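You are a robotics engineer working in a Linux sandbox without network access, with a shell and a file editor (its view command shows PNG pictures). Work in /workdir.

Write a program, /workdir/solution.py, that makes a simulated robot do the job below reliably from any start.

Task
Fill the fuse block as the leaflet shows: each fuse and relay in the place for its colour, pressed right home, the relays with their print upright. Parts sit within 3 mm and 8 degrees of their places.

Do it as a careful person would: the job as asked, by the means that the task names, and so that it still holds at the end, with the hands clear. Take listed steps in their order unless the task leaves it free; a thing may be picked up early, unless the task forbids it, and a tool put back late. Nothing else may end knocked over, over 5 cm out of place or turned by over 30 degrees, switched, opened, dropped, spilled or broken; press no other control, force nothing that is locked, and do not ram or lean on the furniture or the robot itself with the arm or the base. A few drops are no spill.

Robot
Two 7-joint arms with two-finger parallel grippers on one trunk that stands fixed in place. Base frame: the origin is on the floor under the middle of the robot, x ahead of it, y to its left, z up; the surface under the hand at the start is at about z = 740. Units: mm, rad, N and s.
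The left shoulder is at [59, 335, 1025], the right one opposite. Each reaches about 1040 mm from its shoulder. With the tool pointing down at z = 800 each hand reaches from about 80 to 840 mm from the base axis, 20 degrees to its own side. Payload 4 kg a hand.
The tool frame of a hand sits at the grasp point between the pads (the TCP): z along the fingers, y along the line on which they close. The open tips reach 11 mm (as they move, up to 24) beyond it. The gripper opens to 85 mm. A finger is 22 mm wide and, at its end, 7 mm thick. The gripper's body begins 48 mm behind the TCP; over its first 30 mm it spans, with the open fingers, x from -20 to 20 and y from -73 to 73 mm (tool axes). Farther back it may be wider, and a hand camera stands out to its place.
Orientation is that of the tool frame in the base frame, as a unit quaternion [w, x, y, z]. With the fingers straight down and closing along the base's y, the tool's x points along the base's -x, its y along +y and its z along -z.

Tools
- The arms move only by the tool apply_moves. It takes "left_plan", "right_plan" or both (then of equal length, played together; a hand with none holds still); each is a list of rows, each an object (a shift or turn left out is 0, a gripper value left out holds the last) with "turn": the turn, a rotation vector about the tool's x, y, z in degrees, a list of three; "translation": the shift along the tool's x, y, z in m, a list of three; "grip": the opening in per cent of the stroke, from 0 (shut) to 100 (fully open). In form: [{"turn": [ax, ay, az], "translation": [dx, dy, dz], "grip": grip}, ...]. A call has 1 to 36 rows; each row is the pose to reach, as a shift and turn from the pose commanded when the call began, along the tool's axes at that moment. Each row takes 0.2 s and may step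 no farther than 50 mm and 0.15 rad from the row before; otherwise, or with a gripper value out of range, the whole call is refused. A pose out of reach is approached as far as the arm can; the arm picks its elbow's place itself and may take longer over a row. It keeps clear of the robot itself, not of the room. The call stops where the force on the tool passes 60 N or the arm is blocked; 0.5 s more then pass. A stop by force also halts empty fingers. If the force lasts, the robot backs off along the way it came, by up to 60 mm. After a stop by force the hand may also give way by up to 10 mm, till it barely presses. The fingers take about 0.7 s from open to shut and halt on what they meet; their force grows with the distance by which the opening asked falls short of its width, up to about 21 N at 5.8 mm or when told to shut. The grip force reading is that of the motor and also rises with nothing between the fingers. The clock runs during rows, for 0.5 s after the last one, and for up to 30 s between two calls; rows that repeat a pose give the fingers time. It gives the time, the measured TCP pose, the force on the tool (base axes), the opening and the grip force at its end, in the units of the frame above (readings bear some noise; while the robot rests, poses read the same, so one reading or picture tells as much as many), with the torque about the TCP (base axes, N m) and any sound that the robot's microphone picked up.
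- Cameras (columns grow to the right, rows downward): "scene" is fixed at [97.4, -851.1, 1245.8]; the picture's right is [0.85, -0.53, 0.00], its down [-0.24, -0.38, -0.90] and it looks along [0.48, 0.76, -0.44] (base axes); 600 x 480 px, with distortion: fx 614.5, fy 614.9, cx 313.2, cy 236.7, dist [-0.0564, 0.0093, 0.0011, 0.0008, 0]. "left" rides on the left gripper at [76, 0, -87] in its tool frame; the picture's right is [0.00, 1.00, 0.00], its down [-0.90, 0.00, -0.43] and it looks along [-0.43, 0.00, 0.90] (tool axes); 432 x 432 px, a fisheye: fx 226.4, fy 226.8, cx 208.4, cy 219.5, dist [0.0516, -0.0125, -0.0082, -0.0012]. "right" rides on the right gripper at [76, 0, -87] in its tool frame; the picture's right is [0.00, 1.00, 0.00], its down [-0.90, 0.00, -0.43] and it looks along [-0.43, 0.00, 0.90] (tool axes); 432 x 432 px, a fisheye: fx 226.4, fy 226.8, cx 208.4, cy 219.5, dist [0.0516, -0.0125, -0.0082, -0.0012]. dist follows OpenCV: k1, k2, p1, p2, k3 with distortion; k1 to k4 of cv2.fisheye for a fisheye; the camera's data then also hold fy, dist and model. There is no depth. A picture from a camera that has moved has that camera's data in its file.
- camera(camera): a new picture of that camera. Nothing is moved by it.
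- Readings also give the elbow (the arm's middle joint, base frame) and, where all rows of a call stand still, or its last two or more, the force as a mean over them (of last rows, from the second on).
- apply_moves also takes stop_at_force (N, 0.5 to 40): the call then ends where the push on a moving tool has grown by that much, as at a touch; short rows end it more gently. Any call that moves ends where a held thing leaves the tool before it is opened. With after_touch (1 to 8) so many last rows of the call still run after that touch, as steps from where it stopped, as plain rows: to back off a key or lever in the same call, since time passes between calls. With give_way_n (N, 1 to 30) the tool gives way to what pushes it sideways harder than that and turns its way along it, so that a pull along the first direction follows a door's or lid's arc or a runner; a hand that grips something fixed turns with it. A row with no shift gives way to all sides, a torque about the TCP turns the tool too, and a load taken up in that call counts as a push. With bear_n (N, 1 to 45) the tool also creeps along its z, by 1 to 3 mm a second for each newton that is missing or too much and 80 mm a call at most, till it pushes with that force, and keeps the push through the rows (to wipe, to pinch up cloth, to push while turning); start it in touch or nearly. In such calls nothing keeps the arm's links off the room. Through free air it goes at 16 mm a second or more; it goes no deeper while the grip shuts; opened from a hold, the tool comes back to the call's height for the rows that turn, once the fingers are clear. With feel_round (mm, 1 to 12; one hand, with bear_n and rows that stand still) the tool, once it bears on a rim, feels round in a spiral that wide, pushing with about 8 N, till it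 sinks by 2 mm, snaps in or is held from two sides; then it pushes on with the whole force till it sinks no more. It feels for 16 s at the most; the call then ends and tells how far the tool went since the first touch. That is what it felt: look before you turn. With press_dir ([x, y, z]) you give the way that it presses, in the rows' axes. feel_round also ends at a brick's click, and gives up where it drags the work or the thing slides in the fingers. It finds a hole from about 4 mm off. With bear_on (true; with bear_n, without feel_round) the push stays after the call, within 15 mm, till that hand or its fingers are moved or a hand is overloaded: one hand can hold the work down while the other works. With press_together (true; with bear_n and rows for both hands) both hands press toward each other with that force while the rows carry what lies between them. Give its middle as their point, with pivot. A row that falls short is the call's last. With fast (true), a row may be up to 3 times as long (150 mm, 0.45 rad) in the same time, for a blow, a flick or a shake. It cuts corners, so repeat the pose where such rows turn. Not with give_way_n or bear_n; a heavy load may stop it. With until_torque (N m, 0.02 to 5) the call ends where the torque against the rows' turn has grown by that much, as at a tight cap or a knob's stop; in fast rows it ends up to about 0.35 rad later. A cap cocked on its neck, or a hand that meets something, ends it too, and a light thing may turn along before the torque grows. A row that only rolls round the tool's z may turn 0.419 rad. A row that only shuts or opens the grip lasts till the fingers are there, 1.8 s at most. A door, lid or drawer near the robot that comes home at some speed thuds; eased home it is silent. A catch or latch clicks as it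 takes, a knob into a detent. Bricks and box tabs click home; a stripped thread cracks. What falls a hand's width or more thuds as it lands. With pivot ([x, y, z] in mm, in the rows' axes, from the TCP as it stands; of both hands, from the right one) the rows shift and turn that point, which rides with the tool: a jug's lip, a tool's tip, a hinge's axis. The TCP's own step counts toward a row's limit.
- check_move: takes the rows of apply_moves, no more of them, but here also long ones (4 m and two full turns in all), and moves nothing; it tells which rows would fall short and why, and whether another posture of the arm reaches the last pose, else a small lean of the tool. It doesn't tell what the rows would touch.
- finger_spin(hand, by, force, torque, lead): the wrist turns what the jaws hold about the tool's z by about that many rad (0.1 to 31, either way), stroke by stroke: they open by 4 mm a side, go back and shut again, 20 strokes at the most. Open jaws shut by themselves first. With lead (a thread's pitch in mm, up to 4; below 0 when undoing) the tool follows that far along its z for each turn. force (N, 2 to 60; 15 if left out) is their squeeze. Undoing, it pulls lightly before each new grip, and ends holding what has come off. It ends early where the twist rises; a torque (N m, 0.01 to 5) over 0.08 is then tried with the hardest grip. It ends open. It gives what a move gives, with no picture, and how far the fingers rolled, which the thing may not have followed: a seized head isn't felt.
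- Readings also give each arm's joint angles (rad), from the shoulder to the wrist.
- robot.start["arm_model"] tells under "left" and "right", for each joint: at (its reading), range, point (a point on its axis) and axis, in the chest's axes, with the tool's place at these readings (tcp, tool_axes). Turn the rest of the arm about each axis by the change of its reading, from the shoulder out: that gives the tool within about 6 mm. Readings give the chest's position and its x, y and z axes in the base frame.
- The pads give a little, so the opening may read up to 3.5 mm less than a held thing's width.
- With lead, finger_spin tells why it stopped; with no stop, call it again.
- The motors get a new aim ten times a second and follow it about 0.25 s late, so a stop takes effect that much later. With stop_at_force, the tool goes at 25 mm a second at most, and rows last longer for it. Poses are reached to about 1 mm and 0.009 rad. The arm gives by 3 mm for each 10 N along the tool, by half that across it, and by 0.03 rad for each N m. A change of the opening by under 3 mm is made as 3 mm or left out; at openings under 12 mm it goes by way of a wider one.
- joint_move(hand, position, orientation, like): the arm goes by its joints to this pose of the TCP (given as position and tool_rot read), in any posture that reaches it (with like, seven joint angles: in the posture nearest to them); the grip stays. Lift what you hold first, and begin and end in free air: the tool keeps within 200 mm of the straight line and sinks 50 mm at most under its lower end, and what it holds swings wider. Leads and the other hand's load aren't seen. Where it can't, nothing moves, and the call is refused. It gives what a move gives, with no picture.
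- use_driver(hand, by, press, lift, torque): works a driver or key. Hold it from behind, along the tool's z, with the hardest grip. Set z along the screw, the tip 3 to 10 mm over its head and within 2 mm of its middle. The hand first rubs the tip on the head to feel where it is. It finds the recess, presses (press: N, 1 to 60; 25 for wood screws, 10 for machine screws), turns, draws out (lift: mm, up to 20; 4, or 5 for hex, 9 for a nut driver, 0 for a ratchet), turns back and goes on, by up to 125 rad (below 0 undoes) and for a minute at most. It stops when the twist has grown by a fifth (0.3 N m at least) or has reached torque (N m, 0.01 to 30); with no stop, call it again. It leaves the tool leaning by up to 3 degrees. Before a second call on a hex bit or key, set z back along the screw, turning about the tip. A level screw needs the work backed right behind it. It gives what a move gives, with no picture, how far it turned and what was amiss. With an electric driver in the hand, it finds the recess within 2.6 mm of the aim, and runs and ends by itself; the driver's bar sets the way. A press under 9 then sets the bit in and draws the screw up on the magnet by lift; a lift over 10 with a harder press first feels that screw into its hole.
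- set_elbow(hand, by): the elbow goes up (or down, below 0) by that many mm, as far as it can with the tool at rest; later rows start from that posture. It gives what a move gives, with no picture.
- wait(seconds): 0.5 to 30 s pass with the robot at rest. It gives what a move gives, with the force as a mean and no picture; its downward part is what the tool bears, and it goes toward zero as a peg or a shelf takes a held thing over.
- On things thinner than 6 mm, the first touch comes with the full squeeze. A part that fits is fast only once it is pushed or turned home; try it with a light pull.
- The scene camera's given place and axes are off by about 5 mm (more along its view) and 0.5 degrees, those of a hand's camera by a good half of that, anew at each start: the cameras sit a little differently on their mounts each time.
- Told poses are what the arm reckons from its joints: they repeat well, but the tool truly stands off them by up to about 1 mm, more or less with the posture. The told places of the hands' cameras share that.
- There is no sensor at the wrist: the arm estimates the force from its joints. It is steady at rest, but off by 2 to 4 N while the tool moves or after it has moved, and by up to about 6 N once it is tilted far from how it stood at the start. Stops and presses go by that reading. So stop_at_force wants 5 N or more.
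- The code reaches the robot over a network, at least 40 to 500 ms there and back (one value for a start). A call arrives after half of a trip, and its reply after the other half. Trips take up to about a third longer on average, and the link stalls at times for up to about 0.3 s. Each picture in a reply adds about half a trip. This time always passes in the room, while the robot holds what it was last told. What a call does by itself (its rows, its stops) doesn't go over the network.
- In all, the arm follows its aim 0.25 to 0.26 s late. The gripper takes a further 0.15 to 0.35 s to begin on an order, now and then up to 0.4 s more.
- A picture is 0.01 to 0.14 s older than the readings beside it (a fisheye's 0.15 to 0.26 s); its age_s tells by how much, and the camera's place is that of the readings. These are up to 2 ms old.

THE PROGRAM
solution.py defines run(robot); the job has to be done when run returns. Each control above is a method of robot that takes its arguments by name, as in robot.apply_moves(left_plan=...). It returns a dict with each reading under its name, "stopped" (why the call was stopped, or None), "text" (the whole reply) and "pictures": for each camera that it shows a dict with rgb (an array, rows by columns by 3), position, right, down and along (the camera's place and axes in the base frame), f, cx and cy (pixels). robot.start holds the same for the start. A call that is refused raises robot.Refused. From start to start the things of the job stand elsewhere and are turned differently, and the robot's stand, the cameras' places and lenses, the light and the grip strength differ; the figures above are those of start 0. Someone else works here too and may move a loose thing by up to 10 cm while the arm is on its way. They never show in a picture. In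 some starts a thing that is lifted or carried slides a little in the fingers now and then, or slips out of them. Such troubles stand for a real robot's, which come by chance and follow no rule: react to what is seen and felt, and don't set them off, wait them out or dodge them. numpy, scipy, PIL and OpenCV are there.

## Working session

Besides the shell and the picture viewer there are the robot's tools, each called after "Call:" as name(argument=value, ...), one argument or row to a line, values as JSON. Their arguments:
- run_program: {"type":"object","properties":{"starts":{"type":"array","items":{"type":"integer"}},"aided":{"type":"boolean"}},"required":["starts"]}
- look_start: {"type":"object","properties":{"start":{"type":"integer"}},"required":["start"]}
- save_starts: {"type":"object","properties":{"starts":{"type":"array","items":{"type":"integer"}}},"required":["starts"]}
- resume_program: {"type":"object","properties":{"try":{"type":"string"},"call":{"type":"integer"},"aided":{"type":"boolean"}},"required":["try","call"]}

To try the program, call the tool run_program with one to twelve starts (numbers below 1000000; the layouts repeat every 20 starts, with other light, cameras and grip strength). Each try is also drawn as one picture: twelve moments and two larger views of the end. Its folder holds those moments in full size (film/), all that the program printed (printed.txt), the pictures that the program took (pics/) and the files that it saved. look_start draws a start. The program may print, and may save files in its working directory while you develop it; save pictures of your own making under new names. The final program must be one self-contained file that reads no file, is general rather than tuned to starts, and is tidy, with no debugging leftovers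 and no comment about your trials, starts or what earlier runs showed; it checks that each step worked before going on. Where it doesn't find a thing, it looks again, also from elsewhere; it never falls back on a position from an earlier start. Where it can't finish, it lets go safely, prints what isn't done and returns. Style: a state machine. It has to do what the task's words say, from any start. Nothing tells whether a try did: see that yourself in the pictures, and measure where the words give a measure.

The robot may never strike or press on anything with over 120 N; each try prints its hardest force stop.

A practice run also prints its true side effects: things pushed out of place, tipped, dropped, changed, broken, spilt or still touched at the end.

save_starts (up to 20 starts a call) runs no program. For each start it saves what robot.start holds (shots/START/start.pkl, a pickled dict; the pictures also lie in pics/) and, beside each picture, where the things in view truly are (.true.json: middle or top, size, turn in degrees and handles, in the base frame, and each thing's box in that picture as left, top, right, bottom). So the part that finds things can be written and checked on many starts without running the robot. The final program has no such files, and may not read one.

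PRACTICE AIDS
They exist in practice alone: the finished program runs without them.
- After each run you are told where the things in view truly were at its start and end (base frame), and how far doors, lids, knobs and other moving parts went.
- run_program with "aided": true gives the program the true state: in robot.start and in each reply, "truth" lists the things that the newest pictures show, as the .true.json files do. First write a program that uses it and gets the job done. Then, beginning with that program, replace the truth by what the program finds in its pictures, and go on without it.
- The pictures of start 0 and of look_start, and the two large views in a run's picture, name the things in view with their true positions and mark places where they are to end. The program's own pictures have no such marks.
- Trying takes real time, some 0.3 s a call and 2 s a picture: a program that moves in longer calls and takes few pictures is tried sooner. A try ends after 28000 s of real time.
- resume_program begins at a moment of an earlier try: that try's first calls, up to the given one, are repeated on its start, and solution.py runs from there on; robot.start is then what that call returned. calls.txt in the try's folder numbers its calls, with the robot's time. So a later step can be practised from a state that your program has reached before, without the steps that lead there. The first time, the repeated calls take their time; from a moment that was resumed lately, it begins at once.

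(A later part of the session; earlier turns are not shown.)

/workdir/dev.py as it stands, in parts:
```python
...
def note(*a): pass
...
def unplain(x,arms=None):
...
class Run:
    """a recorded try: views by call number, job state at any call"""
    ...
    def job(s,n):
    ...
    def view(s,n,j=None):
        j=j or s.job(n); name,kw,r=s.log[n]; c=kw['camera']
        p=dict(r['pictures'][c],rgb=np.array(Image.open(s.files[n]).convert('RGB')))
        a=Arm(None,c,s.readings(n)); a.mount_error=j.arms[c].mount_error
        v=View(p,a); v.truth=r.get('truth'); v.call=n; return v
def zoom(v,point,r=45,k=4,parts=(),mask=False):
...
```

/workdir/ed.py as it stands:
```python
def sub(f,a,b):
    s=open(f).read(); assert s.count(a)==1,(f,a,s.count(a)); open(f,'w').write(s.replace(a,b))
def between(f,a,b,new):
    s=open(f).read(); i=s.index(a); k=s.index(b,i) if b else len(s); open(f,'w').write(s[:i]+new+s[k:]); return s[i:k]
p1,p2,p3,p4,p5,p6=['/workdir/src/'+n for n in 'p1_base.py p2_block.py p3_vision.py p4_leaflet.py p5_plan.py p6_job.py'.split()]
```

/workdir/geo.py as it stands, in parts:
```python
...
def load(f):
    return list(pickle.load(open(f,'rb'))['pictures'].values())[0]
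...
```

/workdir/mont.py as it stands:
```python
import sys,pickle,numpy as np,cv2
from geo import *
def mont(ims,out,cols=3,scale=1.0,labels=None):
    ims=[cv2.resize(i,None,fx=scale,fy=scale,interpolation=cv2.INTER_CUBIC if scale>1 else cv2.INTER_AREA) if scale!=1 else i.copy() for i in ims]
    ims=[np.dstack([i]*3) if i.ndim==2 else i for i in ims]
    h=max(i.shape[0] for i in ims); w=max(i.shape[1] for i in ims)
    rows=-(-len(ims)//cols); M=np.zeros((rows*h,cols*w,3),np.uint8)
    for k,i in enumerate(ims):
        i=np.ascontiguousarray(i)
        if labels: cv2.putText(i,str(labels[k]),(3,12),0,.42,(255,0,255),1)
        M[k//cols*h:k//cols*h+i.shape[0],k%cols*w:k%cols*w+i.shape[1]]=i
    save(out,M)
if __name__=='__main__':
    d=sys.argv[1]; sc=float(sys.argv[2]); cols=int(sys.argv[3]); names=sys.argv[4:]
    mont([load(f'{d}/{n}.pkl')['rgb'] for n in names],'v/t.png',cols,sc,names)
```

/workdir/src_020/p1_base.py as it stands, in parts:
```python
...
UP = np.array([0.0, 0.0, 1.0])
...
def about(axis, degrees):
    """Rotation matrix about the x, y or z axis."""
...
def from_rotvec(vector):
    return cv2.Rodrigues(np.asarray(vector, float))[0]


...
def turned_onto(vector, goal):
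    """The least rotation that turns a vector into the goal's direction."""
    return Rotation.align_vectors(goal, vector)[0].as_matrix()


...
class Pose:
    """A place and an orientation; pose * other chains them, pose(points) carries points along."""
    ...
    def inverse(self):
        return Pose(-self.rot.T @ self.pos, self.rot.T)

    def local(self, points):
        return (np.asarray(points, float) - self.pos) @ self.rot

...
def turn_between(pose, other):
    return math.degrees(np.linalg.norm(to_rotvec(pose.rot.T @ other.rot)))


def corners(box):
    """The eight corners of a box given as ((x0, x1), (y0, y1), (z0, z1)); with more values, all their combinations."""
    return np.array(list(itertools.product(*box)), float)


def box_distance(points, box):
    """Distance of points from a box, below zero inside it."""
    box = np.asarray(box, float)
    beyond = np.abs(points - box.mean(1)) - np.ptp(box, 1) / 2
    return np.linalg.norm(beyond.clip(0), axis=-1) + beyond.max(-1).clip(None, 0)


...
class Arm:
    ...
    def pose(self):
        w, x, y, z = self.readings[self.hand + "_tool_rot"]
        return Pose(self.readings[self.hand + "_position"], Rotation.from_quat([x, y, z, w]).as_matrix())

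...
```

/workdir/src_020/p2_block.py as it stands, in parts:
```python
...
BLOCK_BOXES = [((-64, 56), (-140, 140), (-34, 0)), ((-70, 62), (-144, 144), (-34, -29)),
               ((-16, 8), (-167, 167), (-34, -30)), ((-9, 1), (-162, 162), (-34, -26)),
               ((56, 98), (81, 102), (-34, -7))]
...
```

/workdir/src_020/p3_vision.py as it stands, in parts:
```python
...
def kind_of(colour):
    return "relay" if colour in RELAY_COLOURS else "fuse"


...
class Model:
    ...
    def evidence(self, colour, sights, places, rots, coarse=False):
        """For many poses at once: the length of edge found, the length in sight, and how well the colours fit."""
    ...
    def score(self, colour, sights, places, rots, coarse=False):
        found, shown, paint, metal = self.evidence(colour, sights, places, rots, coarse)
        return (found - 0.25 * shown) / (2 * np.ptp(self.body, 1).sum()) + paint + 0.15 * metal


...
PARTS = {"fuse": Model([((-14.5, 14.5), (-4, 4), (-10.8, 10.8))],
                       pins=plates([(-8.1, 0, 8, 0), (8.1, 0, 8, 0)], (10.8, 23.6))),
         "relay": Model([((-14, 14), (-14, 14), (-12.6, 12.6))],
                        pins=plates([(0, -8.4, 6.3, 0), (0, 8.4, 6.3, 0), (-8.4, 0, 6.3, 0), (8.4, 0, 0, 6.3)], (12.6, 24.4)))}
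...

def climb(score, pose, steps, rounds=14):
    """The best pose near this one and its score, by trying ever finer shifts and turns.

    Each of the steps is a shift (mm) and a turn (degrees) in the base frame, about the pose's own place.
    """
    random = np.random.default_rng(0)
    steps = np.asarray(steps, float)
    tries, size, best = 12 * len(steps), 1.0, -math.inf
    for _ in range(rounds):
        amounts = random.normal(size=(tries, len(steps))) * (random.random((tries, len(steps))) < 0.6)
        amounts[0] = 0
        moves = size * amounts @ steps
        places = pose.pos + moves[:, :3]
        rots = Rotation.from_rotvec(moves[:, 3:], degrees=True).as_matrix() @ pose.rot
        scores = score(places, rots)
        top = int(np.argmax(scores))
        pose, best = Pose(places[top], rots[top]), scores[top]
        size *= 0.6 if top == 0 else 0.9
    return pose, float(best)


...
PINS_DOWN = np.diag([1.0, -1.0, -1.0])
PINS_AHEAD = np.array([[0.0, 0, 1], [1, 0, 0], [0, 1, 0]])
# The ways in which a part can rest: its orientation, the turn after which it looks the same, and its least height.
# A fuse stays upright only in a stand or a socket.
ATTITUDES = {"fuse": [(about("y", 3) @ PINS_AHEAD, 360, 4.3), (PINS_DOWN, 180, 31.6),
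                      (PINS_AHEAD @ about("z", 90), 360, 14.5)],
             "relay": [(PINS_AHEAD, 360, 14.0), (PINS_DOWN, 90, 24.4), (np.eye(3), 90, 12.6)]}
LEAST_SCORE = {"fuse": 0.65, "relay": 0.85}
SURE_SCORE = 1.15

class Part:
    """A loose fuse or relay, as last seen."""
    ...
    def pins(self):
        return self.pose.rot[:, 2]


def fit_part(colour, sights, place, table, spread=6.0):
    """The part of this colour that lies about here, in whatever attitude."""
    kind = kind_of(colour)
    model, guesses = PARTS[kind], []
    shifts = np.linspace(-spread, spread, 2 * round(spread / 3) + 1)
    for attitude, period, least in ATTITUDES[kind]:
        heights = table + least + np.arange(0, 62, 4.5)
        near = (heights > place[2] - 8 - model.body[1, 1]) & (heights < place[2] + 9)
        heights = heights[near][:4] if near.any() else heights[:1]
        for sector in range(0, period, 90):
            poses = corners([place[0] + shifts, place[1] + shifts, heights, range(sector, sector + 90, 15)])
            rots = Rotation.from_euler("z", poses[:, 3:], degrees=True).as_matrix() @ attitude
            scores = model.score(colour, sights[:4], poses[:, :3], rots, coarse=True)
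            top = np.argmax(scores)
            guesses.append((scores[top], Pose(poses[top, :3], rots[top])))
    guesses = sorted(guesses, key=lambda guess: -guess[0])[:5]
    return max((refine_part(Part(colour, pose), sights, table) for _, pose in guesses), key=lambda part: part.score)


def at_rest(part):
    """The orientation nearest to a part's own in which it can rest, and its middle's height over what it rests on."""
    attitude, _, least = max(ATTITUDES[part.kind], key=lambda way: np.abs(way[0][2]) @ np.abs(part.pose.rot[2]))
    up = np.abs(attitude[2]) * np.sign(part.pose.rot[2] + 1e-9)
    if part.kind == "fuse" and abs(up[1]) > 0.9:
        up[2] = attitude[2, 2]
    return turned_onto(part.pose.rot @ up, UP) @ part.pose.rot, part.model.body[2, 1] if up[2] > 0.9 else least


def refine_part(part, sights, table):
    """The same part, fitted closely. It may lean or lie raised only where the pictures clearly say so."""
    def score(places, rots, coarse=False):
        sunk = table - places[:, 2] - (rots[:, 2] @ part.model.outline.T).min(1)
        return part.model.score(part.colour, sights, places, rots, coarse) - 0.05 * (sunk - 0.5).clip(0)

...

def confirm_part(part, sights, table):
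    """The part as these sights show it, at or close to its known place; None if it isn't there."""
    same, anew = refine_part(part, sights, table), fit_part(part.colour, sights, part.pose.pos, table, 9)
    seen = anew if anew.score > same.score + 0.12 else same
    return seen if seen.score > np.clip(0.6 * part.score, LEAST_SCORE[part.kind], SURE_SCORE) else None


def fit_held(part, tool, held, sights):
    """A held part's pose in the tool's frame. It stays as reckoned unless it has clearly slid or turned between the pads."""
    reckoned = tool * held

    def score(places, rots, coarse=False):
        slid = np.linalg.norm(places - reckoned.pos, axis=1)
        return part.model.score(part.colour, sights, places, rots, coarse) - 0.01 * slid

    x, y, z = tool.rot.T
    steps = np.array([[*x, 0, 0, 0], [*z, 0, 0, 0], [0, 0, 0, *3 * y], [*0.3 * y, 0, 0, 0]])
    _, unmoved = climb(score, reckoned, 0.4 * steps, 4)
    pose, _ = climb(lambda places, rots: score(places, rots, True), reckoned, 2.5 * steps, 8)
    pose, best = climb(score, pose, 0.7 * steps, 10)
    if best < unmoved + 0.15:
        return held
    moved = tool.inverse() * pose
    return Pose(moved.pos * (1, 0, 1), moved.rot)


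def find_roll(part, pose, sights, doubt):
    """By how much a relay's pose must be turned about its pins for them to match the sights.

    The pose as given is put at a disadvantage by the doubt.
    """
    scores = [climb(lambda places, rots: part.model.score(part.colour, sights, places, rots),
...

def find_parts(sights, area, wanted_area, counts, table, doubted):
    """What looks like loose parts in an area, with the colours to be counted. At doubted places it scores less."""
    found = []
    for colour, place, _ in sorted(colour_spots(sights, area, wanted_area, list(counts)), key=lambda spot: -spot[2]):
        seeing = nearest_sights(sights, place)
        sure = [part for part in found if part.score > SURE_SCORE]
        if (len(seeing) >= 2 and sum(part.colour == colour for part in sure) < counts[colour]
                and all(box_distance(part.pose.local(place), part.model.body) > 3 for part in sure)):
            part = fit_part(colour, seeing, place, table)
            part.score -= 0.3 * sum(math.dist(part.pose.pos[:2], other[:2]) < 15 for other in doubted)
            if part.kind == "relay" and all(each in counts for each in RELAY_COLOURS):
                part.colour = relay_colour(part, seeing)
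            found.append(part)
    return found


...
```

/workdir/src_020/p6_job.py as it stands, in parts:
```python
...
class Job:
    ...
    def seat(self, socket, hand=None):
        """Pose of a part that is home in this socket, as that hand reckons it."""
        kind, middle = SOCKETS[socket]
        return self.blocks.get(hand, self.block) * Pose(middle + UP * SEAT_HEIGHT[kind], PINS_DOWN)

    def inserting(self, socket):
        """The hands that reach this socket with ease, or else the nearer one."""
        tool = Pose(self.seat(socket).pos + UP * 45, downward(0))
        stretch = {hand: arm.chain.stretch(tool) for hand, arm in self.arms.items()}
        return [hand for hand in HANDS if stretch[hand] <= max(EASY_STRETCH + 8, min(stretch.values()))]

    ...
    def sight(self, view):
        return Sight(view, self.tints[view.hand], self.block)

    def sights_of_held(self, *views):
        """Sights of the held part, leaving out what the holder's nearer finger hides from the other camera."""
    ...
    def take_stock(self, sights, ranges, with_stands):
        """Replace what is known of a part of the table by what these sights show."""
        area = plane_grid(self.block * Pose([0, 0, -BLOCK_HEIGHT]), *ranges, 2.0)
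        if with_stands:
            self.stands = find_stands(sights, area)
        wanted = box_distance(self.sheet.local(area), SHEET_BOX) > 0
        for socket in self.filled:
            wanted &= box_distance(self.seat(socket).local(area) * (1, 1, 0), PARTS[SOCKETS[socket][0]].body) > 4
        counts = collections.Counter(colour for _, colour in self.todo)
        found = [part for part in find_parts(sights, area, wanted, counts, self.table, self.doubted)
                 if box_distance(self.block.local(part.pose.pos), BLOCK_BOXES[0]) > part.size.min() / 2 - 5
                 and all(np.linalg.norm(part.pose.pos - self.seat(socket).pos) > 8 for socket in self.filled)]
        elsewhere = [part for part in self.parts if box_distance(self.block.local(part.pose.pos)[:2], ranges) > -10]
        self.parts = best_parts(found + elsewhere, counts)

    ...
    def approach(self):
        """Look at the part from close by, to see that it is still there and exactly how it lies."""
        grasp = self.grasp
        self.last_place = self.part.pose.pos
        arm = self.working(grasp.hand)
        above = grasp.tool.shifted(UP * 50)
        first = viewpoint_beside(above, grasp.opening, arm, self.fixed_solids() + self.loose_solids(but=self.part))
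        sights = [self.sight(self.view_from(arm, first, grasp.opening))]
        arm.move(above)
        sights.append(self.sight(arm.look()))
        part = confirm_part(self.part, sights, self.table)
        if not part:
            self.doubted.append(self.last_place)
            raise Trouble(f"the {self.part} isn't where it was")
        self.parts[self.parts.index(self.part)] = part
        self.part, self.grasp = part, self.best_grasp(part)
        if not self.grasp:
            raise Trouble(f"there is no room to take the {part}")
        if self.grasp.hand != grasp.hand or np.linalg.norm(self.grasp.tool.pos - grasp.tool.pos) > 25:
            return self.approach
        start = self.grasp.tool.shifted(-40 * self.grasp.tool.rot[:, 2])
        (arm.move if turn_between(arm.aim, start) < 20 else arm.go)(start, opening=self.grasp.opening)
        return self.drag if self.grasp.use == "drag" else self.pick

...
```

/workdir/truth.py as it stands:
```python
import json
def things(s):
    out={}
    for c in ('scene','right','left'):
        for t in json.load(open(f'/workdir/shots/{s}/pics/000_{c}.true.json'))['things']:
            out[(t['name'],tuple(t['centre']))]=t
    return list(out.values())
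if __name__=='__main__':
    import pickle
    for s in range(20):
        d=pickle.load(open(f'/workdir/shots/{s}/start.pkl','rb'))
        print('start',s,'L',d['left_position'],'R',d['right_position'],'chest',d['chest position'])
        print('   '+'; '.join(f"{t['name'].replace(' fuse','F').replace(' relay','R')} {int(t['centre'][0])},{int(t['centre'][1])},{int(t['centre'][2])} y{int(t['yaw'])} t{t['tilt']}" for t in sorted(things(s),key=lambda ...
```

```bash
cd /workdir && export OMP_NUM_THREADS=1 OPENBLAS_NUM_THREADS=1 && cat > t51.py <<'E'
"""close-look benchmark: t51.py [all|hard] -> errors of confirm_part against truth"""
from dev import *
import os
def err(p,truth):
    c=p.pose.pos+p.pins*(6.2 if p.kind=='fuse' else 5.9); tilt=np.degrees(np.arccos(np.clip(-p.pins[2],-1,1)))
    ts=[t for t in truth if t['name'].startswith(p.colour)]
    if not ts: return 99,0,None
    t=min(ts,key=lambda t:np.linalg.norm(c-t['centre']))
    return np.linalg.norm(c-t['centre']),abs(tilt-t['tilt']),t
def cases(runs):
    out=[]
    for f in runs:
        r=Run(f)
        for i,(name,n,snap) in enumerate(r.states[:-1]):
            if name!='approach': continue
            cams=[k for k in r.files if n<k<=r.states[i+1][1]]
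            if len(cams)!=2: continue
            truth=r.log[cams[1]][2].get('truth')
            if not truth: continue
            p=unplain(snap['part'])
            ts=[t for t in truth if t['name'].startswith(p.colour) and np.linalg.norm(np.array(t['centre'])-p.pose.pos)<40]
            t=min(ts,key=lambda t:np.linalg.norm(np.array(t['centre'])-p.pose.pos),default=None)
            plain=t and ((t['tilt'] in(87,88,86) and t['centre'][2]<746) or (t['tilt']<4 and 757<t['centre'][2]<768) or (t['tilt']==90 and t['centre'][2]==754 and p.kind=='relay'))
            out.append((f,n,cams,bool(plain)))
    return out
if __name__=='__main__':
    runs=sorted(os.path.basename(f) for f in glob.glob('runs/0[12][0-9]_start*') if f[5:8]>='015' and os.path.exists(f+'/states.pkl'))
    C=cases(runs); pickle.dump(C,open('cases.pkl','wb'))
    print(len(C),sum(c[3] for c in C))
E
python3 t51.py; cat > t52.py <<'E'
from t51 import *
C=pickle.load(open('cases.pkl','rb'))
mode=sys.argv[1]; part,parts=(map(int,sys.argv[2].split('/')) if len(sys.argv)>2 else (0,1))
C=[c for c in C if (not c[3] if mode=='hard' else c[3])]
if mode=='easy': C=C[::5]
r=None;T=0;bad=0
for f,n,cams,_ in C[part::parts]:
    if not r or not r.f.endswith(f): r=Run(f)
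    j=r.job(n+1); S=[j.sight(r.view(k,j)) for k in cams]; t0=time.time()
    p=j.confirmed(S) if hasattr(j,'confirmed') else confirm_part(j.part,S,j.table); T+=time.time()-t0
    truth=S[1].view.truth
    d0=err(j.part,truth)
    if not p:
        print(f,n,'NONE prior d%.0f'%d0[0],d0[2] and (d0[2]['centre'],d0[2]['tilt']),flush=True); continue
    d,a,t=err(p,truth)
    if d>3 or a>12: bad+=1; print(f,n,p,p.pose.pos.round(),np.round(p.pins*10),'s%.2f d%.1f a%.0f'%(p.score,d,a),t and (t['centre'],t['tilt']),'prior d%.0f'%d0[0],flush=True)
print('cases',len(C[part::parts]),'bad',bad,'time each %.2f'%(T/len(C[part::parts])))
E
(timeout 560 python3 t52.py hard 0/2 > o0.txt 2>&1 & timeout 560 python3 t52.py hard 1/2 > o1.txt 2>&1; wait); sort o0.txt o1.txt | cut -c1-170
```

```text
874 760
015_start16 321 blue fuse [418. 322. 745.] [10. -1. -1.] s1.21 d77.0 a0 ([463.0, 388.0, 744.0], 87) prior d77
016_start0 164 green fuse [550.  52. 744.] [ 0. 10. -1.] s2.54 d1.3 a12 ([551.0, 58.0, 745.0], 75) prior d13
016_start14 184 green fuse [495. 261. 745.] [-10.   1.  -1.] s2.30 d3.0 a3 ([490.0, 261.0, 747.0], 90) prior d3
016_start14 193 NONE prior d76 ([469.0, 265.0, 744.0], 87)
016_start14 503 grey relay [537. -99. 754.] [-4. -9. -0.] s1.60 d4.0 a15 ([533.0, -105.0, 758.0], 105) prior d2
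016_start4 151 yellow fuse [474.  -5. 745.] [ 3. 10. -1.] s1.21 d71.2 a0 ([407.0, -18.0, 744.0], 87) prior d71
016_start4 357 NONE prior d133 ([551.0, 50.0, 747.0], 87)
016_start4 414 red fuse [556.  53. 745.] [-8. -6. -1.] s2.82 d3.0 a0 ([551.0, 50.0, 747.0], 87) prior d1
016_start4 427 NONE prior d85 ([549.0, 48.0, 746.0], 77)
016_start4 457 NONE prior d87 ([548.0, 47.0, 746.0], 76)
016_start4 487 NONE prior d23 ([544.0, 58.0, 755.0], 90)
016_start9 478 grey relay [ 653. -138.  759.] [-3. 10.  0.] s1.41 d12.6 a0 ([653.0, -145.0, 757.0], 90) prior d12
017_start38 422 NONE prior d96 ([471.0, 313.0, 744.0], 87)
017_start38 494 NONE prior d65 ([361.0, -85.0, 754.0], 90)
018_start29 124 grey relay [ 654. -139.  754.] [  3. -10.  -0.] s1.55 d3.9 a0 ([653.0, -145.0, 757.0], 90) prior d1
018_start34 335 NONE prior d87 ([481.0, 260.0, 747.0], 90)
018_start34 362 NONE prior d84 ([469.0, 263.0, 744.0], 87)
018_start34 88 grey relay [536. -96. 754.] [-4. -9.  0.] s1.62 d5.5 a15 ([533.0, -105.0, 758.0], 105) prior d2
019_start26 442 grey relay [ 298. -205.  772.] [ -1.  -0. -10.] s1.70 d3.8 a5 ([300.0, -204.0, 768.0], 0) prior d1
020_start0 149 yellow fuse [461.  78. 761.] [-0. 10. -1.] s1.39 d13.8 a43 ([462.0, 73.0, 752.0], 44) prior d13
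020_start0 432 green fuse [548.  40. 744.] [ 0. 10. -1.] s2.55 d3.7 a0 ([550.0, 46.0, 747.0], 87) prior d3
020_start1 1053 blue fuse [498.  -5. 790.] [  0. -10.  -3.] s1.80 d0.6 a35 ([498.0, -11.0, 788.0], 38) prior d6
020_start1 660 red fuse [462. 153. 772.] [  0.  -0. -10.] s1.52 d9.5 a180 ([460.0, 156.0, 757.0], 180) prior d1
020_start1 684 red fuse [461. 153. 772.] [ -0.  -0. -10.] s1.46 d9.3 a180 ([460.0, 156.0, 757.0], 180) prior d11
020_start1 818 red fuse [462. 152. 755.] [-5.  8. -0.] s1.58 d3.1 a90 ([459.0, 155.0, 757.0], 180) prior d4
020_start14 246 green fuse [495. 261. 744.] [-10.   1.  -1.] s2.26 d3.2 a3 ([490.0, 261.0, 747.0], 90) prior d3
020_start14 668 blue fuse [451. 165. 798.] [ -0.  -0. -10.] s1.46 d3.3 a6 ([451.0, 165.0, 789.0], 6) prior d1
020_start14 767 grey relay [536. -99. 754.] [-4. -9. -0.] s1.61 d4.1 a15 ([533.0, -105.0, 758.0], 105) prior d2
020_start18 540 red fuse [492.  90. 754.] [-5. -9. -0.] s1.46 d3.5 a90 ([490.0, 87.0, 757.0], 180) prior d4
020_start18 690 NONE prior d100 ([557.0, -322.0, 754.0], 90)
020_start4 165 yellow fuse [457. -75. 763.] [  0.  -0. -10.] s1.53 d3.2 a180 ([454.0, -75.0, 757.0], 180) prior d7
020_start4 248 yellow fuse [555. -63. 785.] [ -0.   0. -10.] s1.76 d12.7 a180 ([553.0, -64.0, 791.0], 180) prior d12
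020_start4 281 yellow fuse [552. -64. 785.] [ -0.  -0. -10.] s1.78 d12.7 a180 ([550.0, -64.0, 791.0], 180) prior d12
020_start4 314 yellow fuse [553. -62. 785.] [  0.   0. -10.] s1.77 d12.6 a180 ([551.0, -62.0, 791.0], 180) prior d12
020_start4 347 yellow fuse [549. -61. 785.] [  0.  -0. -10.] s1.84 d11.8 a180 ([548.0, -61.0, 791.0], 180) prior d12
020_start4 415 yellow fuse [552. -59. 785.] [ -0.   0. -10.] s1.79 d12.0 a180 ([550.0, -60.0, 791.0], 180) prior d13
020_start4 448 yellow fuse [553. -62. 785.] [  0.   0. -10.] s1.80 d12.7 a180 ([551.0, -63.0, 791.0], 180) prior d12
020_start4 481 yellow fuse [551. -63. 785.] [  0.  -0. -10.] s1.80 d12.5 a180 ([550.0, -63.0, 791.0], 180) prior d12
020_start4 514 yellow fuse [553. -64. 786.] [  0.  -0. -10.] s1.72 d11.1 a180 ([550.0, -63.0, 791.0], 180) prior d12
020_start4 582 yellow fuse [552. -64. 782.] [ -0.   0. -10.] s1.71 d14.9 a180 ([550.0, -64.0, 791.0], 180) prior d13
020_start4 615 yellow fuse [553. -62. 784.] [ -0.   0. -10.] s1.74 d13.2 a180 ([551.0, -63.0, 791.0], 180) prior d12
020_start4 648 yellow fuse [552. -62. 787.] [  0.  -0. -10.] s1.74 d10.7 a180 ([550.0, -63.0, 791.0], 180) prior d12
020_start7 420 orange fuse [456. 106. 755.] [-10.   2.  -0.] s0.94 d3.0 a90 ([452.0, 107.0, 757.0], 180) prior d4
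cases 57 bad 16 time each 0.40
cases 57 bad 17 time each 0.38
```

```bash
cd /workdir && export OMP_NUM_THREADS=1 OPENBLAS_NUM_THREADS=1 && cat > e.py <<'E'
from ed import *
between(p3,'# The ways in which a part can rest: its','LEAST_SCORE','''# The ways in which a part can rest: its orientation, the turn after which it looks the same, and its least height.
# A fuse stays upright only in a stand or a socket.
ATTITUDES = {"fuse": [(about("y", 3) @ PINS_AHEAD, 360, 4.3), (PINS_DOWN, 180, 31.6),
                      (PINS_AHEAD @ about("z", 90), 360, 14.5), (np.eye(3), 180, 10.8)],
             "relay": [(PINS_AHEAD, 360, 14.0), (PINS_DOWN, 90, 24.4), (np.eye(3), 90, 12.6)]}
LEANS = [(turned_onto(up, UP), 360, 12.0) for up in ((0, 1, 1), (0, 1, -1), (1, 0, 1), (1, 0, -1), (1, 1, 0), (1, -1, 0))]
''')
between(p3,'def fit_part(','def at_rest','''def fit_part(colour, sights, place, table, attitudes, spread):
    """The likeliest ways in which a part of this colour could lie about here, in one of these attitudes."""
    model, guesses = PARTS[kind_of(colour)], []
    shifts = np.arange(-spread, spread + 1, 3.0)
    for attitude, period, least in attitudes:
        heights = table + least + np.arange(0, 62, 4.5)
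        near = (heights > place[2] - 8 - model.body[1, 1]) & (heights < place[2] + 9)
        heights = np.union1d(heights[near][:4], heights[:1])
        for sector in range(0, period, 90):
            poses = corners([place[0] + shifts, place[1] + shifts, heights, range(sector, sector + 90, 15)])
            rots = Rotation.from_euler("z", poses[:, 3:], degrees=True).as_matrix() @ attitude
            scores = model.score(colour, sights[:4], poses[:, :3], rots, coarse=True)
            top = np.argmax(scores)
            guesses.append((scores[top], Pose(poses[top, :3], rots[top])))
    guesses = sorted(guesses, key=lambda guess: -guess[0])[:6]
    return [refine_part(Part(colour, pose), sights, table) for _, pose in guesses]


def best_loose(parts, seats):
    """The most convincing of these parts that isn't one that is home in one of the seats; None if there is none."""
    loose = [part for part in parts if all(np.linalg.norm(part.pose.pos - seat) > 8 for seat in seats)]
    return max(loose, key=lambda part: part.score, default=None)


''')
between(p3,'def confirm_part(','def fit_held','''def confirm_part(part, sights, table, seats):
    """The part as these sights show it, at or close to its known place; None if the last doesn't show it there."""
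    seen = best_loose([refine_part(part, sights, table)], seats)
    for attitudes in (ATTITUDES[part.kind], LEANS):
        anew = best_loose(fit_part(part.colour, sights, part.pose.pos, table, attitudes, 9), seats)
        if anew and (not seen or anew.score > seen.score + 0.12):
            seen = anew
    if not seen or seen.score < np.clip(0.6 * part.score, LEAST_SCORE[part.kind], SURE_SCORE):
        return None
    return seen if part.model.score(part.colour, sights[-1:], seen.pose.pos[None], seen.pose.rot[None])[0] > 0.3 else None


''')
sub(p3,'def find_parts(sights, area, wanted_area, counts, table, doubted):','def find_parts(sights, area, wanted_area, counts, seats, doubted):')
sub(p3,'''            part = fit_part(colour, seeing, place, table)
''','''            part = best_loose(fit_part(colour, seeing, place, area[0, 0, 2], ATTITUDES[kind_of(colour)], 6), seats)
            if not part:
                continue
''')
sub(p6,'''        found = [part for part in find_parts(sights, area, wanted, counts, self.table, self.doubted)
                 if box_distance(self.block.local(part.pose.pos), BLOCK_BOXES[0]) > part.size.min() / 2 - 5
                 and all(np.linalg.norm(part.pose.pos - self.seat(socket).pos) > 8 for socket in self.filled)]
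''','''        found = [part for part in find_parts(sights, area, wanted, counts, self.filled_seats(), self.doubted)
                 if box_distance(self.block.local(part.pose.pos), BLOCK_BOXES[0]) > part.size.min() / 2 - 5]
''')
sub(p6,'''    def inserting(self, socket):''','''    def filled_seats(self):
        return [self.seat(socket).pos for socket in self.filled]

    def inserting(self, socket):''')
sub(p6,'confirm_part(self.part, sights, self.table)','confirm_part(self.part, sights, self.table, self.filled_seats())')
sub('t52.py',"j.confirmed(S) if hasattr(j,'confirmed') else confirm_part(j.part,S,j.table)","confirm_part(j.part,S,j.table,j.filled_seats())")
E
python3 e.py; (timeout 560 python3 t52.py hard 0/2 > o0.txt 2>&1 & timeout 560 python3 t52.py hard 1/2 > o1.txt 2>&1; wait); sort o0.txt o1.txt | cut -c1-170
```

```text
015_start16 321 NONE prior d77 ([463.0, 388.0, 744.0], 87)
016_start0 164 green fuse [550.  52. 744.] [ 0. 10. -1.] s2.54 d1.3 a12 ([551.0, 58.0, 745.0], 75) prior d13
016_start14 184 green fuse [495. 261. 745.] [-10.   1.  -1.] s2.30 d3.0 a3 ([490.0, 261.0, 747.0], 90) prior d3
016_start14 193 NONE prior d76 ([469.0, 265.0, 744.0], 87)
016_start14 503 grey relay [537. -99. 754.] [-4. -9. -0.] s1.60 d4.0 a15 ([533.0, -105.0, 758.0], 105) prior d2
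016_start4 151 NONE prior d71 ([407.0, -18.0, 744.0], 87)
016_start4 357 NONE prior d133 ([551.0, 50.0, 747.0], 87)
016_start4 414 red fuse [556.  53. 745.] [-8. -6. -1.] s2.82 d3.0 a0 ([551.0, 50.0, 747.0], 87) prior d1
016_start4 427 NONE prior d85 ([549.0, 48.0, 746.0], 77)
016_start4 457 NONE prior d87 ([548.0, 47.0, 746.0], 76)
016_start4 487 NONE prior d23 ([544.0, 58.0, 755.0], 90)
017_start38 422 NONE prior d96 ([471.0, 313.0, 744.0], 87)
017_start38 494 NONE prior d65 ([361.0, -85.0, 754.0], 90)
018_start29 124 grey relay [ 654. -139.  754.] [  3. -10.  -0.] s1.55 d3.9 a0 ([653.0, -145.0, 757.0], 90) prior d1
018_start34 335 NONE prior d87 ([481.0, 260.0, 747.0], 90)
018_start34 362 NONE prior d84 ([469.0, 263.0, 744.0], 87)
018_start34 88 grey relay [536. -96. 754.] [-4. -9.  0.] s1.62 d5.5 a15 ([533.0, -105.0, 758.0], 105) prior d2
019_start26 442 grey relay [ 298. -205.  772.] [ -1.  -0. -10.] s1.70 d3.8 a5 ([300.0, -204.0, 768.0], 0) prior d1
020_start0 432 green fuse [548.  40. 744.] [ 0. 10. -1.] s2.55 d3.7 a0 ([550.0, 46.0, 747.0], 87) prior d3
020_start1 1053 blue fuse [498.  -5. 790.] [  0. -10.  -3.] s1.80 d0.6 a35 ([498.0, -11.0, 788.0], 38) prior d6
020_start12 599 NONE prior d8 ([608.0, -126.0, 778.0], 0)
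020_start14 246 green fuse [495. 261. 744.] [-10.   1.  -1.] s2.26 d3.2 a3 ([490.0, 261.0, 747.0], 90) prior d3
020_start14 668 blue fuse [451. 165. 798.] [ -0.  -0. -10.] s1.46 d3.3 a6 ([451.0, 165.0, 789.0], 6) prior d1
020_start14 767 grey relay [536. -99. 754.] [-4. -9. -0.] s1.61 d4.1 a15 ([533.0, -105.0, 758.0], 105) prior d2
020_start18 690 NONE prior d100 ([557.0, -322.0, 754.0], 90)
020_start4 248 yellow fuse [555. -63. 785.] [ -0.   0. -10.] s1.76 d12.7 a180 ([553.0, -64.0, 791.0], 180) prior d12
020_start4 281 yellow fuse [552. -64. 785.] [ -0.  -0. -10.] s1.78 d12.7 a180 ([550.0, -64.0, 791.0], 180) prior d12
020_start4 314 yellow fuse [553. -62. 785.] [  0.   0. -10.] s1.77 d12.6 a180 ([551.0, -62.0, 791.0], 180) prior d12
020_start4 347 yellow fuse [549. -61. 785.] [  0.  -0. -10.] s1.84 d11.8 a180 ([548.0, -61.0, 791.0], 180) prior d12
020_start4 415 yellow fuse [552. -59. 785.] [ -0.   0. -10.] s1.79 d12.0 a180 ([550.0, -60.0, 791.0], 180) prior d13
020_start4 448 yellow fuse [553. -62. 785.] [  0.   0. -10.] s1.80 d12.7 a180 ([551.0, -63.0, 791.0], 180) prior d12
020_start4 481 yellow fuse [551. -63. 785.] [  0.  -0. -10.] s1.80 d12.5 a180 ([550.0, -63.0, 791.0], 180) prior d12
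020_start4 514 yellow fuse [553. -64. 786.] [  0.  -0. -10.] s1.72 d11.1 a180 ([550.0, -63.0, 791.0], 180) prior d12
020_start4 582 yellow fuse [552. -64. 782.] [ -0.   0. -10.] s1.71 d14.9 a180 ([550.0, -64.0, 791.0], 180) prior d13
020_start4 615 yellow fuse [553. -62. 784.] [ -0.   0. -10.] s1.74 d13.2 a180 ([551.0, -63.0, 791.0], 180) prior d12
020_start4 648 yellow fuse [552. -62. 787.] [  0.  -0. -10.] s1.74 d10.7 a180 ([550.0, -63.0, 791.0], 180) prior d12
cases 57 bad 10 time each 1.32
cases 57 bad 13 time each 1.29
```

```bash
cd /workdir && export OMP_NUM_THREADS=1 OPENBLAS_NUM_THREADS=1 && cat > t53.py <<'E'
from t51 import *
C={(c[0],c[1]):c for c in pickle.load(open('cases.pkl','rb'))}
ims=[]
for a in sys.argv[1:]:
    f,n=a.split(':'); _,n,cams,_=C[f,int(n)]
    r=Run(f); j=r.job(n+1); S=[j.sight(r.view(k,j)) for k in cams]
    P=[refine_part(j.part,S,j.table)]+fit_part(j.part.colour,S,j.part.pose.pos,j.table,ATTITUDES[j.part.kind],9)+fit_part(j.part.colour,S,j.part.pose.pos,j.table,LEANS,9)
    for p in P:
        e=p.model.evidence(p.colour,S,p.pose.pos[None],p.pose.rot[None])[:,0]
        print(a,p.pose.pos.round(),np.round(p.pins*10),'s%.2f'%p.score,e.round(2),'d%.1f a%.0f'%err(p,S[1].view.truth)[:2])
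    best=max(P,key=lambda p:p.score)
    for s in S: ims+=[zoom(s.view,j.part.pose.pos,50,3),zoom(s.view,j.part.pose.pos,50,3,[(best.model,best.pose)])]
mont(ims,'v/t.png',4,1)
E
python3 t53.py 020_start4:248 020_start1:1053
```

```text
020_start4:248 [555. -63. 785.] [ -0.   0. -10.] s1.76 [126.75 133.54   0.95   0.  ] d12.7 a180
020_start4:248 [555. -63. 785.] [-0.  0. 10.] s1.72 [141.89 182.62   0.95  -0.4 ] d2.3 a0
020_start4:248 [555. -63. 785.] [ -0.   0. -10.] s1.74 [126.64 133.54   0.95   0.  ] d12.2 a180
020_start4:248 [558. -63. 787.] [-10.   0.  -0.] s1.54 [102.88 150.03   0.96  -0.08] d4.8 a90
020_start4:248 [544. -63. 755.] [10. -0. -0.] s1.27 [ 85.19 178.64   0.95  -0.39] d36.4 a90
020_start4:248 [554. -63. 755.] [-10.   0.   0.] s1.37 [ 89.68 149.96   0.89  -0.3 ] d36.6 a90
020_start4:248 [544. -64. 755.] [10.  1.  0.] s1.23 [ 79.37 176.07   0.92  -0.39] d36.4 a90
020_start4:248 [554. -63. 772.] [ -0.  -0. -10.] s1.61 [106.63 132.84   0.95   0.  ] d25.4 a180
020_start4:248 [552. -63. 765.] [-0.  0. 10.] s1.49 [114.04 180.75   0.93  -0.4 ] d20.0 a0
020_start4:248 [552. -64. 781.] [7. 0. 7.] s1.48 [121.02 196.23   0.91  -0.3 ] d7.1 a46
020_start4:248 [555. -63. 784.] [  0.  -0. -10.] s1.52 [126.45 133.55   0.95   0.  ] d13.3 a180
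020_start4:248 [550. -63. 776.] [-0.  0. 10.] s1.35 [125.18 182.9    0.89  -0.4 ] d9.4 a0
020_start4:248 [551. -63. 762.] [ 0. -0. 10.] s1.49 [113.68 181.23   0.9   -0.4 ] d22.5 a0
020_start1:1053 [498.  -5. 790.] [  0. -10.  -3.] s1.80 [164.82 232.81   0.95  -0.4 ] d0.6 a35
020_start1:1053 [498.  -5. 788.] [ -0. -10.  -1.] s1.77 [164.27 242.6    0.94  -0.4 ] d0.7 a44
020_start1:1053 [499.  -5. 789.] [0. 9. 3.] s1.69 [144.16 232.57   0.94   0.07] d12.6 a72
020_start1:1053 [498.  -9. 797.] [ -1.  -2. -10.] s1.61 [116.45 166.1    1.    -0.2 ] d3.1 a26
020_start1:1053 [499.  -5. 782.] [-0.  0. 10.] s1.35 [ 74.85 177.13   1.    -0.4 ] d6.2 a142
020_start1:1053 [499.  -9. 795.] [  1.  -2. -10.] s1.55 [110.94 170.48   1.    -0.2 ] d1.8 a24
020_start1:1053 [499.  -6. 793.] [-0.  6.  8.] s1.71 [148.53 236.72   0.97  -0.18] d13.4 a108
020_start1:1053 [498.  -6. 792.] [-0. -9. -3.] s1.79 [164.49 232.61   0.95  -0.4 ] d2.3 a34
020_start1:1053 [498.  -5. 791.] [-0.  9.  3.] s1.77 [153.68 232.46   0.94   0.06] d12.5 a71
020_start1:1053 [497.  -5. 784.] [-1.  7. -7.] s1.51 [101.58 164.2    1.    -0.01] d13.3 a7
020_start1:1053 [499.  -9. 797.] [  0. -10.  -1.] s1.40 [113.77 223.44   0.93  -0.4 ] d9.4 a49
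020_start1:1053 [498.  -5. 791.] [ -0. -10.  -1.] s1.69 [131.58 224.7    0.95  -0.4 ] d2.3 a49
020_start1:1053 [498.   0. 785.] [ -0.  -0. -10.] s1.37 [ 70.05 135.64   0.97  -0.1 ] d14.7 a38
```

View /workdir/v/t.png

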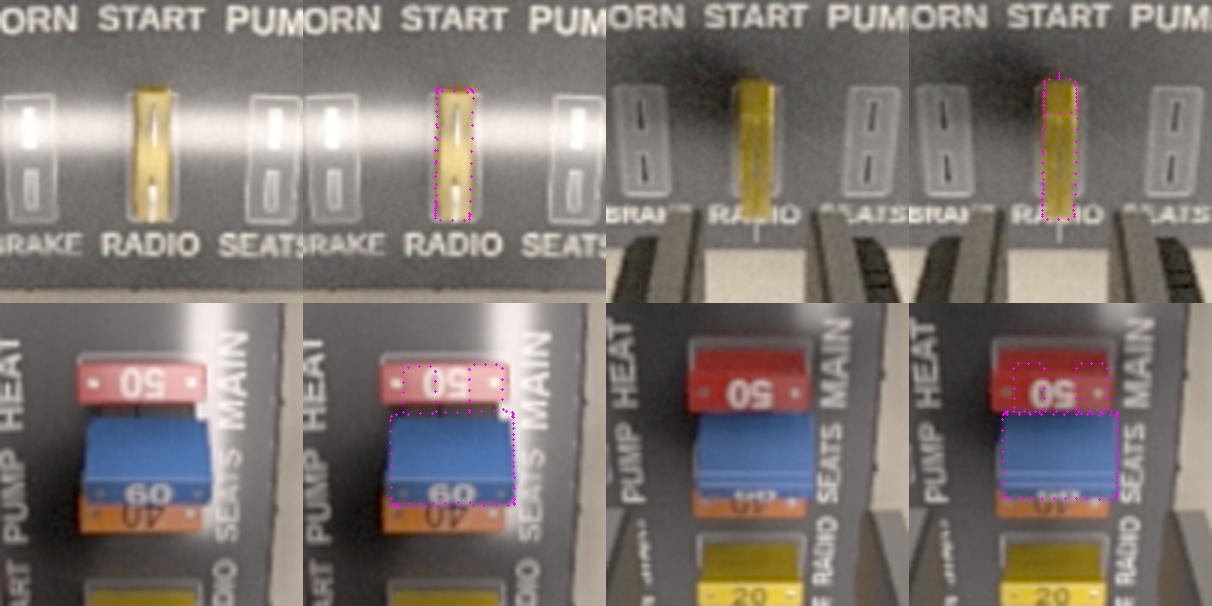

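```bash
cd /workdir && export OMP_NUM_THREADS=1 OPENBLAS_NUM_THREADS=1 && cat > e.py <<'E'
from ed import *
between(p3,'''    x, y, z = tool.rot.T
    steps = np.array([[*x''','''    moved = tool.inverse() * pose''','''    x, y, z = tool.rot.T
    steps = np.array([[*x, 0, 0, 0], [*z, 0, 0, 0], [0, 0, 0, *3 * y], [*0.3 * y, 0, 0, 0]])
    _, unmoved = climb(score, reckoned, 0.4 * steps, 4)
    fits = []
    for sector in range(0, 120, 30):
        moves = corners([range(-9, 10, 3), range(-9, 13, 3), range(sector - 15, sector + 15, 5)]) @ steps[:3]
        places, rots = moved_by(reckoned, moves)
        top = np.argmax(score(places, rots, True))
        pose, _ = climb(lambda places, rots: score(places, rots, True), Pose(places[top], rots[top]), 1.5 * steps, 5)
        pose, best = climb(score, pose, 0.7 * steps, 10)
        fits.append((best - 0.1 * (turn_between(pose, reckoned) > 45), pose))
    best, pose = max(fits, key=lambda fit: fit[0])
    note("held", round(unmoved, 2), [round(fit[0], 2) for fit in fits])
    if best < unmoved + 0.15:
        return held
''')
sub(p3,'''        moves = size * amounts @ steps
        places = pose.pos + moves[:, :3]
        rots = Rotation.from_rotvec(moves[:, 3:], degrees=True).as_matrix() @ pose.rot
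''','''        places, rots = moved_by(pose, size * amounts @ steps)
''')
between(p3,'def climb(score','    random = ','''def moved_by(pose, moves):
    """Places and orientations after each move: a shift (mm) and a turn (degrees) in the base frame, about the pose's own place."""
    return pose.pos + moves[:, :3], Rotation.from_rotvec(moves[:, 3:], degrees=True).as_matrix() @ pose.rot


def climb(score, pose, steps, rounds=14):
    """The best pose near this one and its score, by trying ever finer mixtures of the steps, which are moves."""
''')
E
python3 e.py; cat > t54.py <<'E'
"""held-part benchmark"""
from t51 import *
import dev
def nt(*a):
    global NOTE; NOTE=a
dev.note=nt
part,parts=map(int,sys.argv[1].split('/'))
runs=sorted(os.path.basename(f) for f in glob.glob('runs/0[12][0-9]_start*') if f[5:8]>=sys.argv[2] and os.path.exists(f+'/states.pkl'))
N=0;T=0;M=[]
for f in runs[part::parts]:
    r=Run(f)
    for i,(name,n,snap) in enumerate(r.states[:-1]):
        if name not in('hand_over','inspect'): continue
        cams=[k for k in r.files if n<k<=r.states[i+1][1]]
        if len(cams)!=2: continue
        j=r.job(cams[1]); 
        V=[r.view(k,j) for k in cams]
        if not V[0].truth: continue
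        try: S=j.sights_of_held(*V)
        except Trouble: continue
        t0=time.time(); h=fit_held(j.part,j.holder.pose,j.held,S); T+=time.time()-t0; N+=1
        truth=V[0].truth+(V[1].truth or [])
        e0=err(Part(j.part.colour,j.holder.pose*j.held),truth); e=err(Part(j.part.colour,j.holder.pose*h),truth)
        if h is j.held and e[0]<3.5 and e[1]<10: M.append(max(NOTE[2][1:])-NOTE[1])
        else: print(f,n,name,j.part,'before d%.1f a%.0f'%e0[:2],'kept' if h is j.held else 'after d%.1f a%.0f'%e[:2],*NOTE[1:],flush=True)
print(N,'time %.2f'%(T/N),'margins',np.sort(M)[-6:].round(2))
E
(timeout 570 python3 t54.py 0/2 019 > o0.txt 2>&1 & timeout 570 python3 t54.py 1/2 019 > o1.txt 2>&1; wait); sort o0.txt o1.txt | cut -c1-150
```

```text
019_start30 543 inspect white relay before d1.2 a0 after d13.2 a60 0.32 [0.5, 0.19, 0.54, 0.35]
019_start32 464 inspect grey relay before d2.4 a0 after d1.5 a0 0.66 [1.06, 0.05, 0.45, 0.21]
019_start33 638 inspect white relay before d2.6 a2 after d1.0 a2 0.58 [0.8, 0.3, 0.57, 0.18]
019_start33 97 hand_over yellow fuse before d5.1 a2 after d1.1 a1 0.75 [1.18, 0.26, 0.5, 0.34]
019_start36 184 hand_over green fuse before d1.8 a1 after d1.8 a0 0.82 [1.01, 0.22, 0.33, 0.27]
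019_start36 320 hand_over blue fuse before d3.4 a2 after d1.2 a2 0.89 [1.21, 0.46, 0.52, 0.5]
019_start36 407 hand_over grey relay before d4.9 a9 after d0.8 a0 0.66 [1.02, 0.66, 0.84, 0.79]
019_start36 95 hand_over yellow fuse before d2.9 a1 after d1.4 a1 1.02 [1.25, 0.38, 0.53, 0.42]
020_start0 159 hand_over yellow fuse before d15.1 a18 after d1.4 a3 0.69 [0.94, 1.04, 1.46, 1.45]
020_start1 1062 hand_over blue fuse before d0.8 a35 after d5.0 a43 0.82 [1.02, 0.77, 0.85, 0.85]
020_start1 1094 hand_over blue fuse before d13.7 a30 after d6.1 a23 0.27 [0.61, 0.55, 0.61, 0.71]
020_start1 1134 hand_over blue fuse before d4.4 a3 after d2.6 a4 0.59 [1.15, 0.48, 0.54, 0.5]
020_start1 1373 hand_over white relay before d9.5 a10 after d1.3 a1 0.38 [0.78, 0.44, 0.53, 0.55]
020_start1 302 hand_over green fuse before d4.3 a2 after d1.2 a1 0.62 [1.09, 0.22, 0.27, 0.29]
020_start18 324 hand_over orange fuse before d1.8 a0 after d2.8 a3 1.05 [1.22, 0.4, 0.65, 0.44]
020_start18 423 hand_over orange fuse before d4.7 a17 after d1.0 a3 0.9 [1.29, 0.74, 0.95, 0.84]
020_start18 486 hand_over red fuse before d3.2 a0 after d4.1 a3 1.02 [1.19, 0.4, 0.66, 0.48]
020_start18 97 hand_over yellow fuse before d1.8 a0 after d2.7 a2 1.07 [1.26, 0.45, 0.55, 0.54]
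020_start3 146 hand_over yellow fuse before d2.4 a0 after d2.8 a0 0.98 [1.26, 0.31, 0.61, 0.57]
020_start3 994 inspect grey relay before d3.8 a1 after d1.8 a1 0.28 [0.83, 0.3, 0.76, 0.35]
020_start4 181 inspect yellow fuse before d3.2 a60 after d0.8 a0 -0.08 [0.76, 0.51, 0.95, 0.48]
170 time 0.13 margins [-0.13 -0.12 -0.11 -0.11 -0.07  0.02]
219 time 0.13 margins [-0.14 -0.14 -0.12 -0.09 -0.06  0.03]
```

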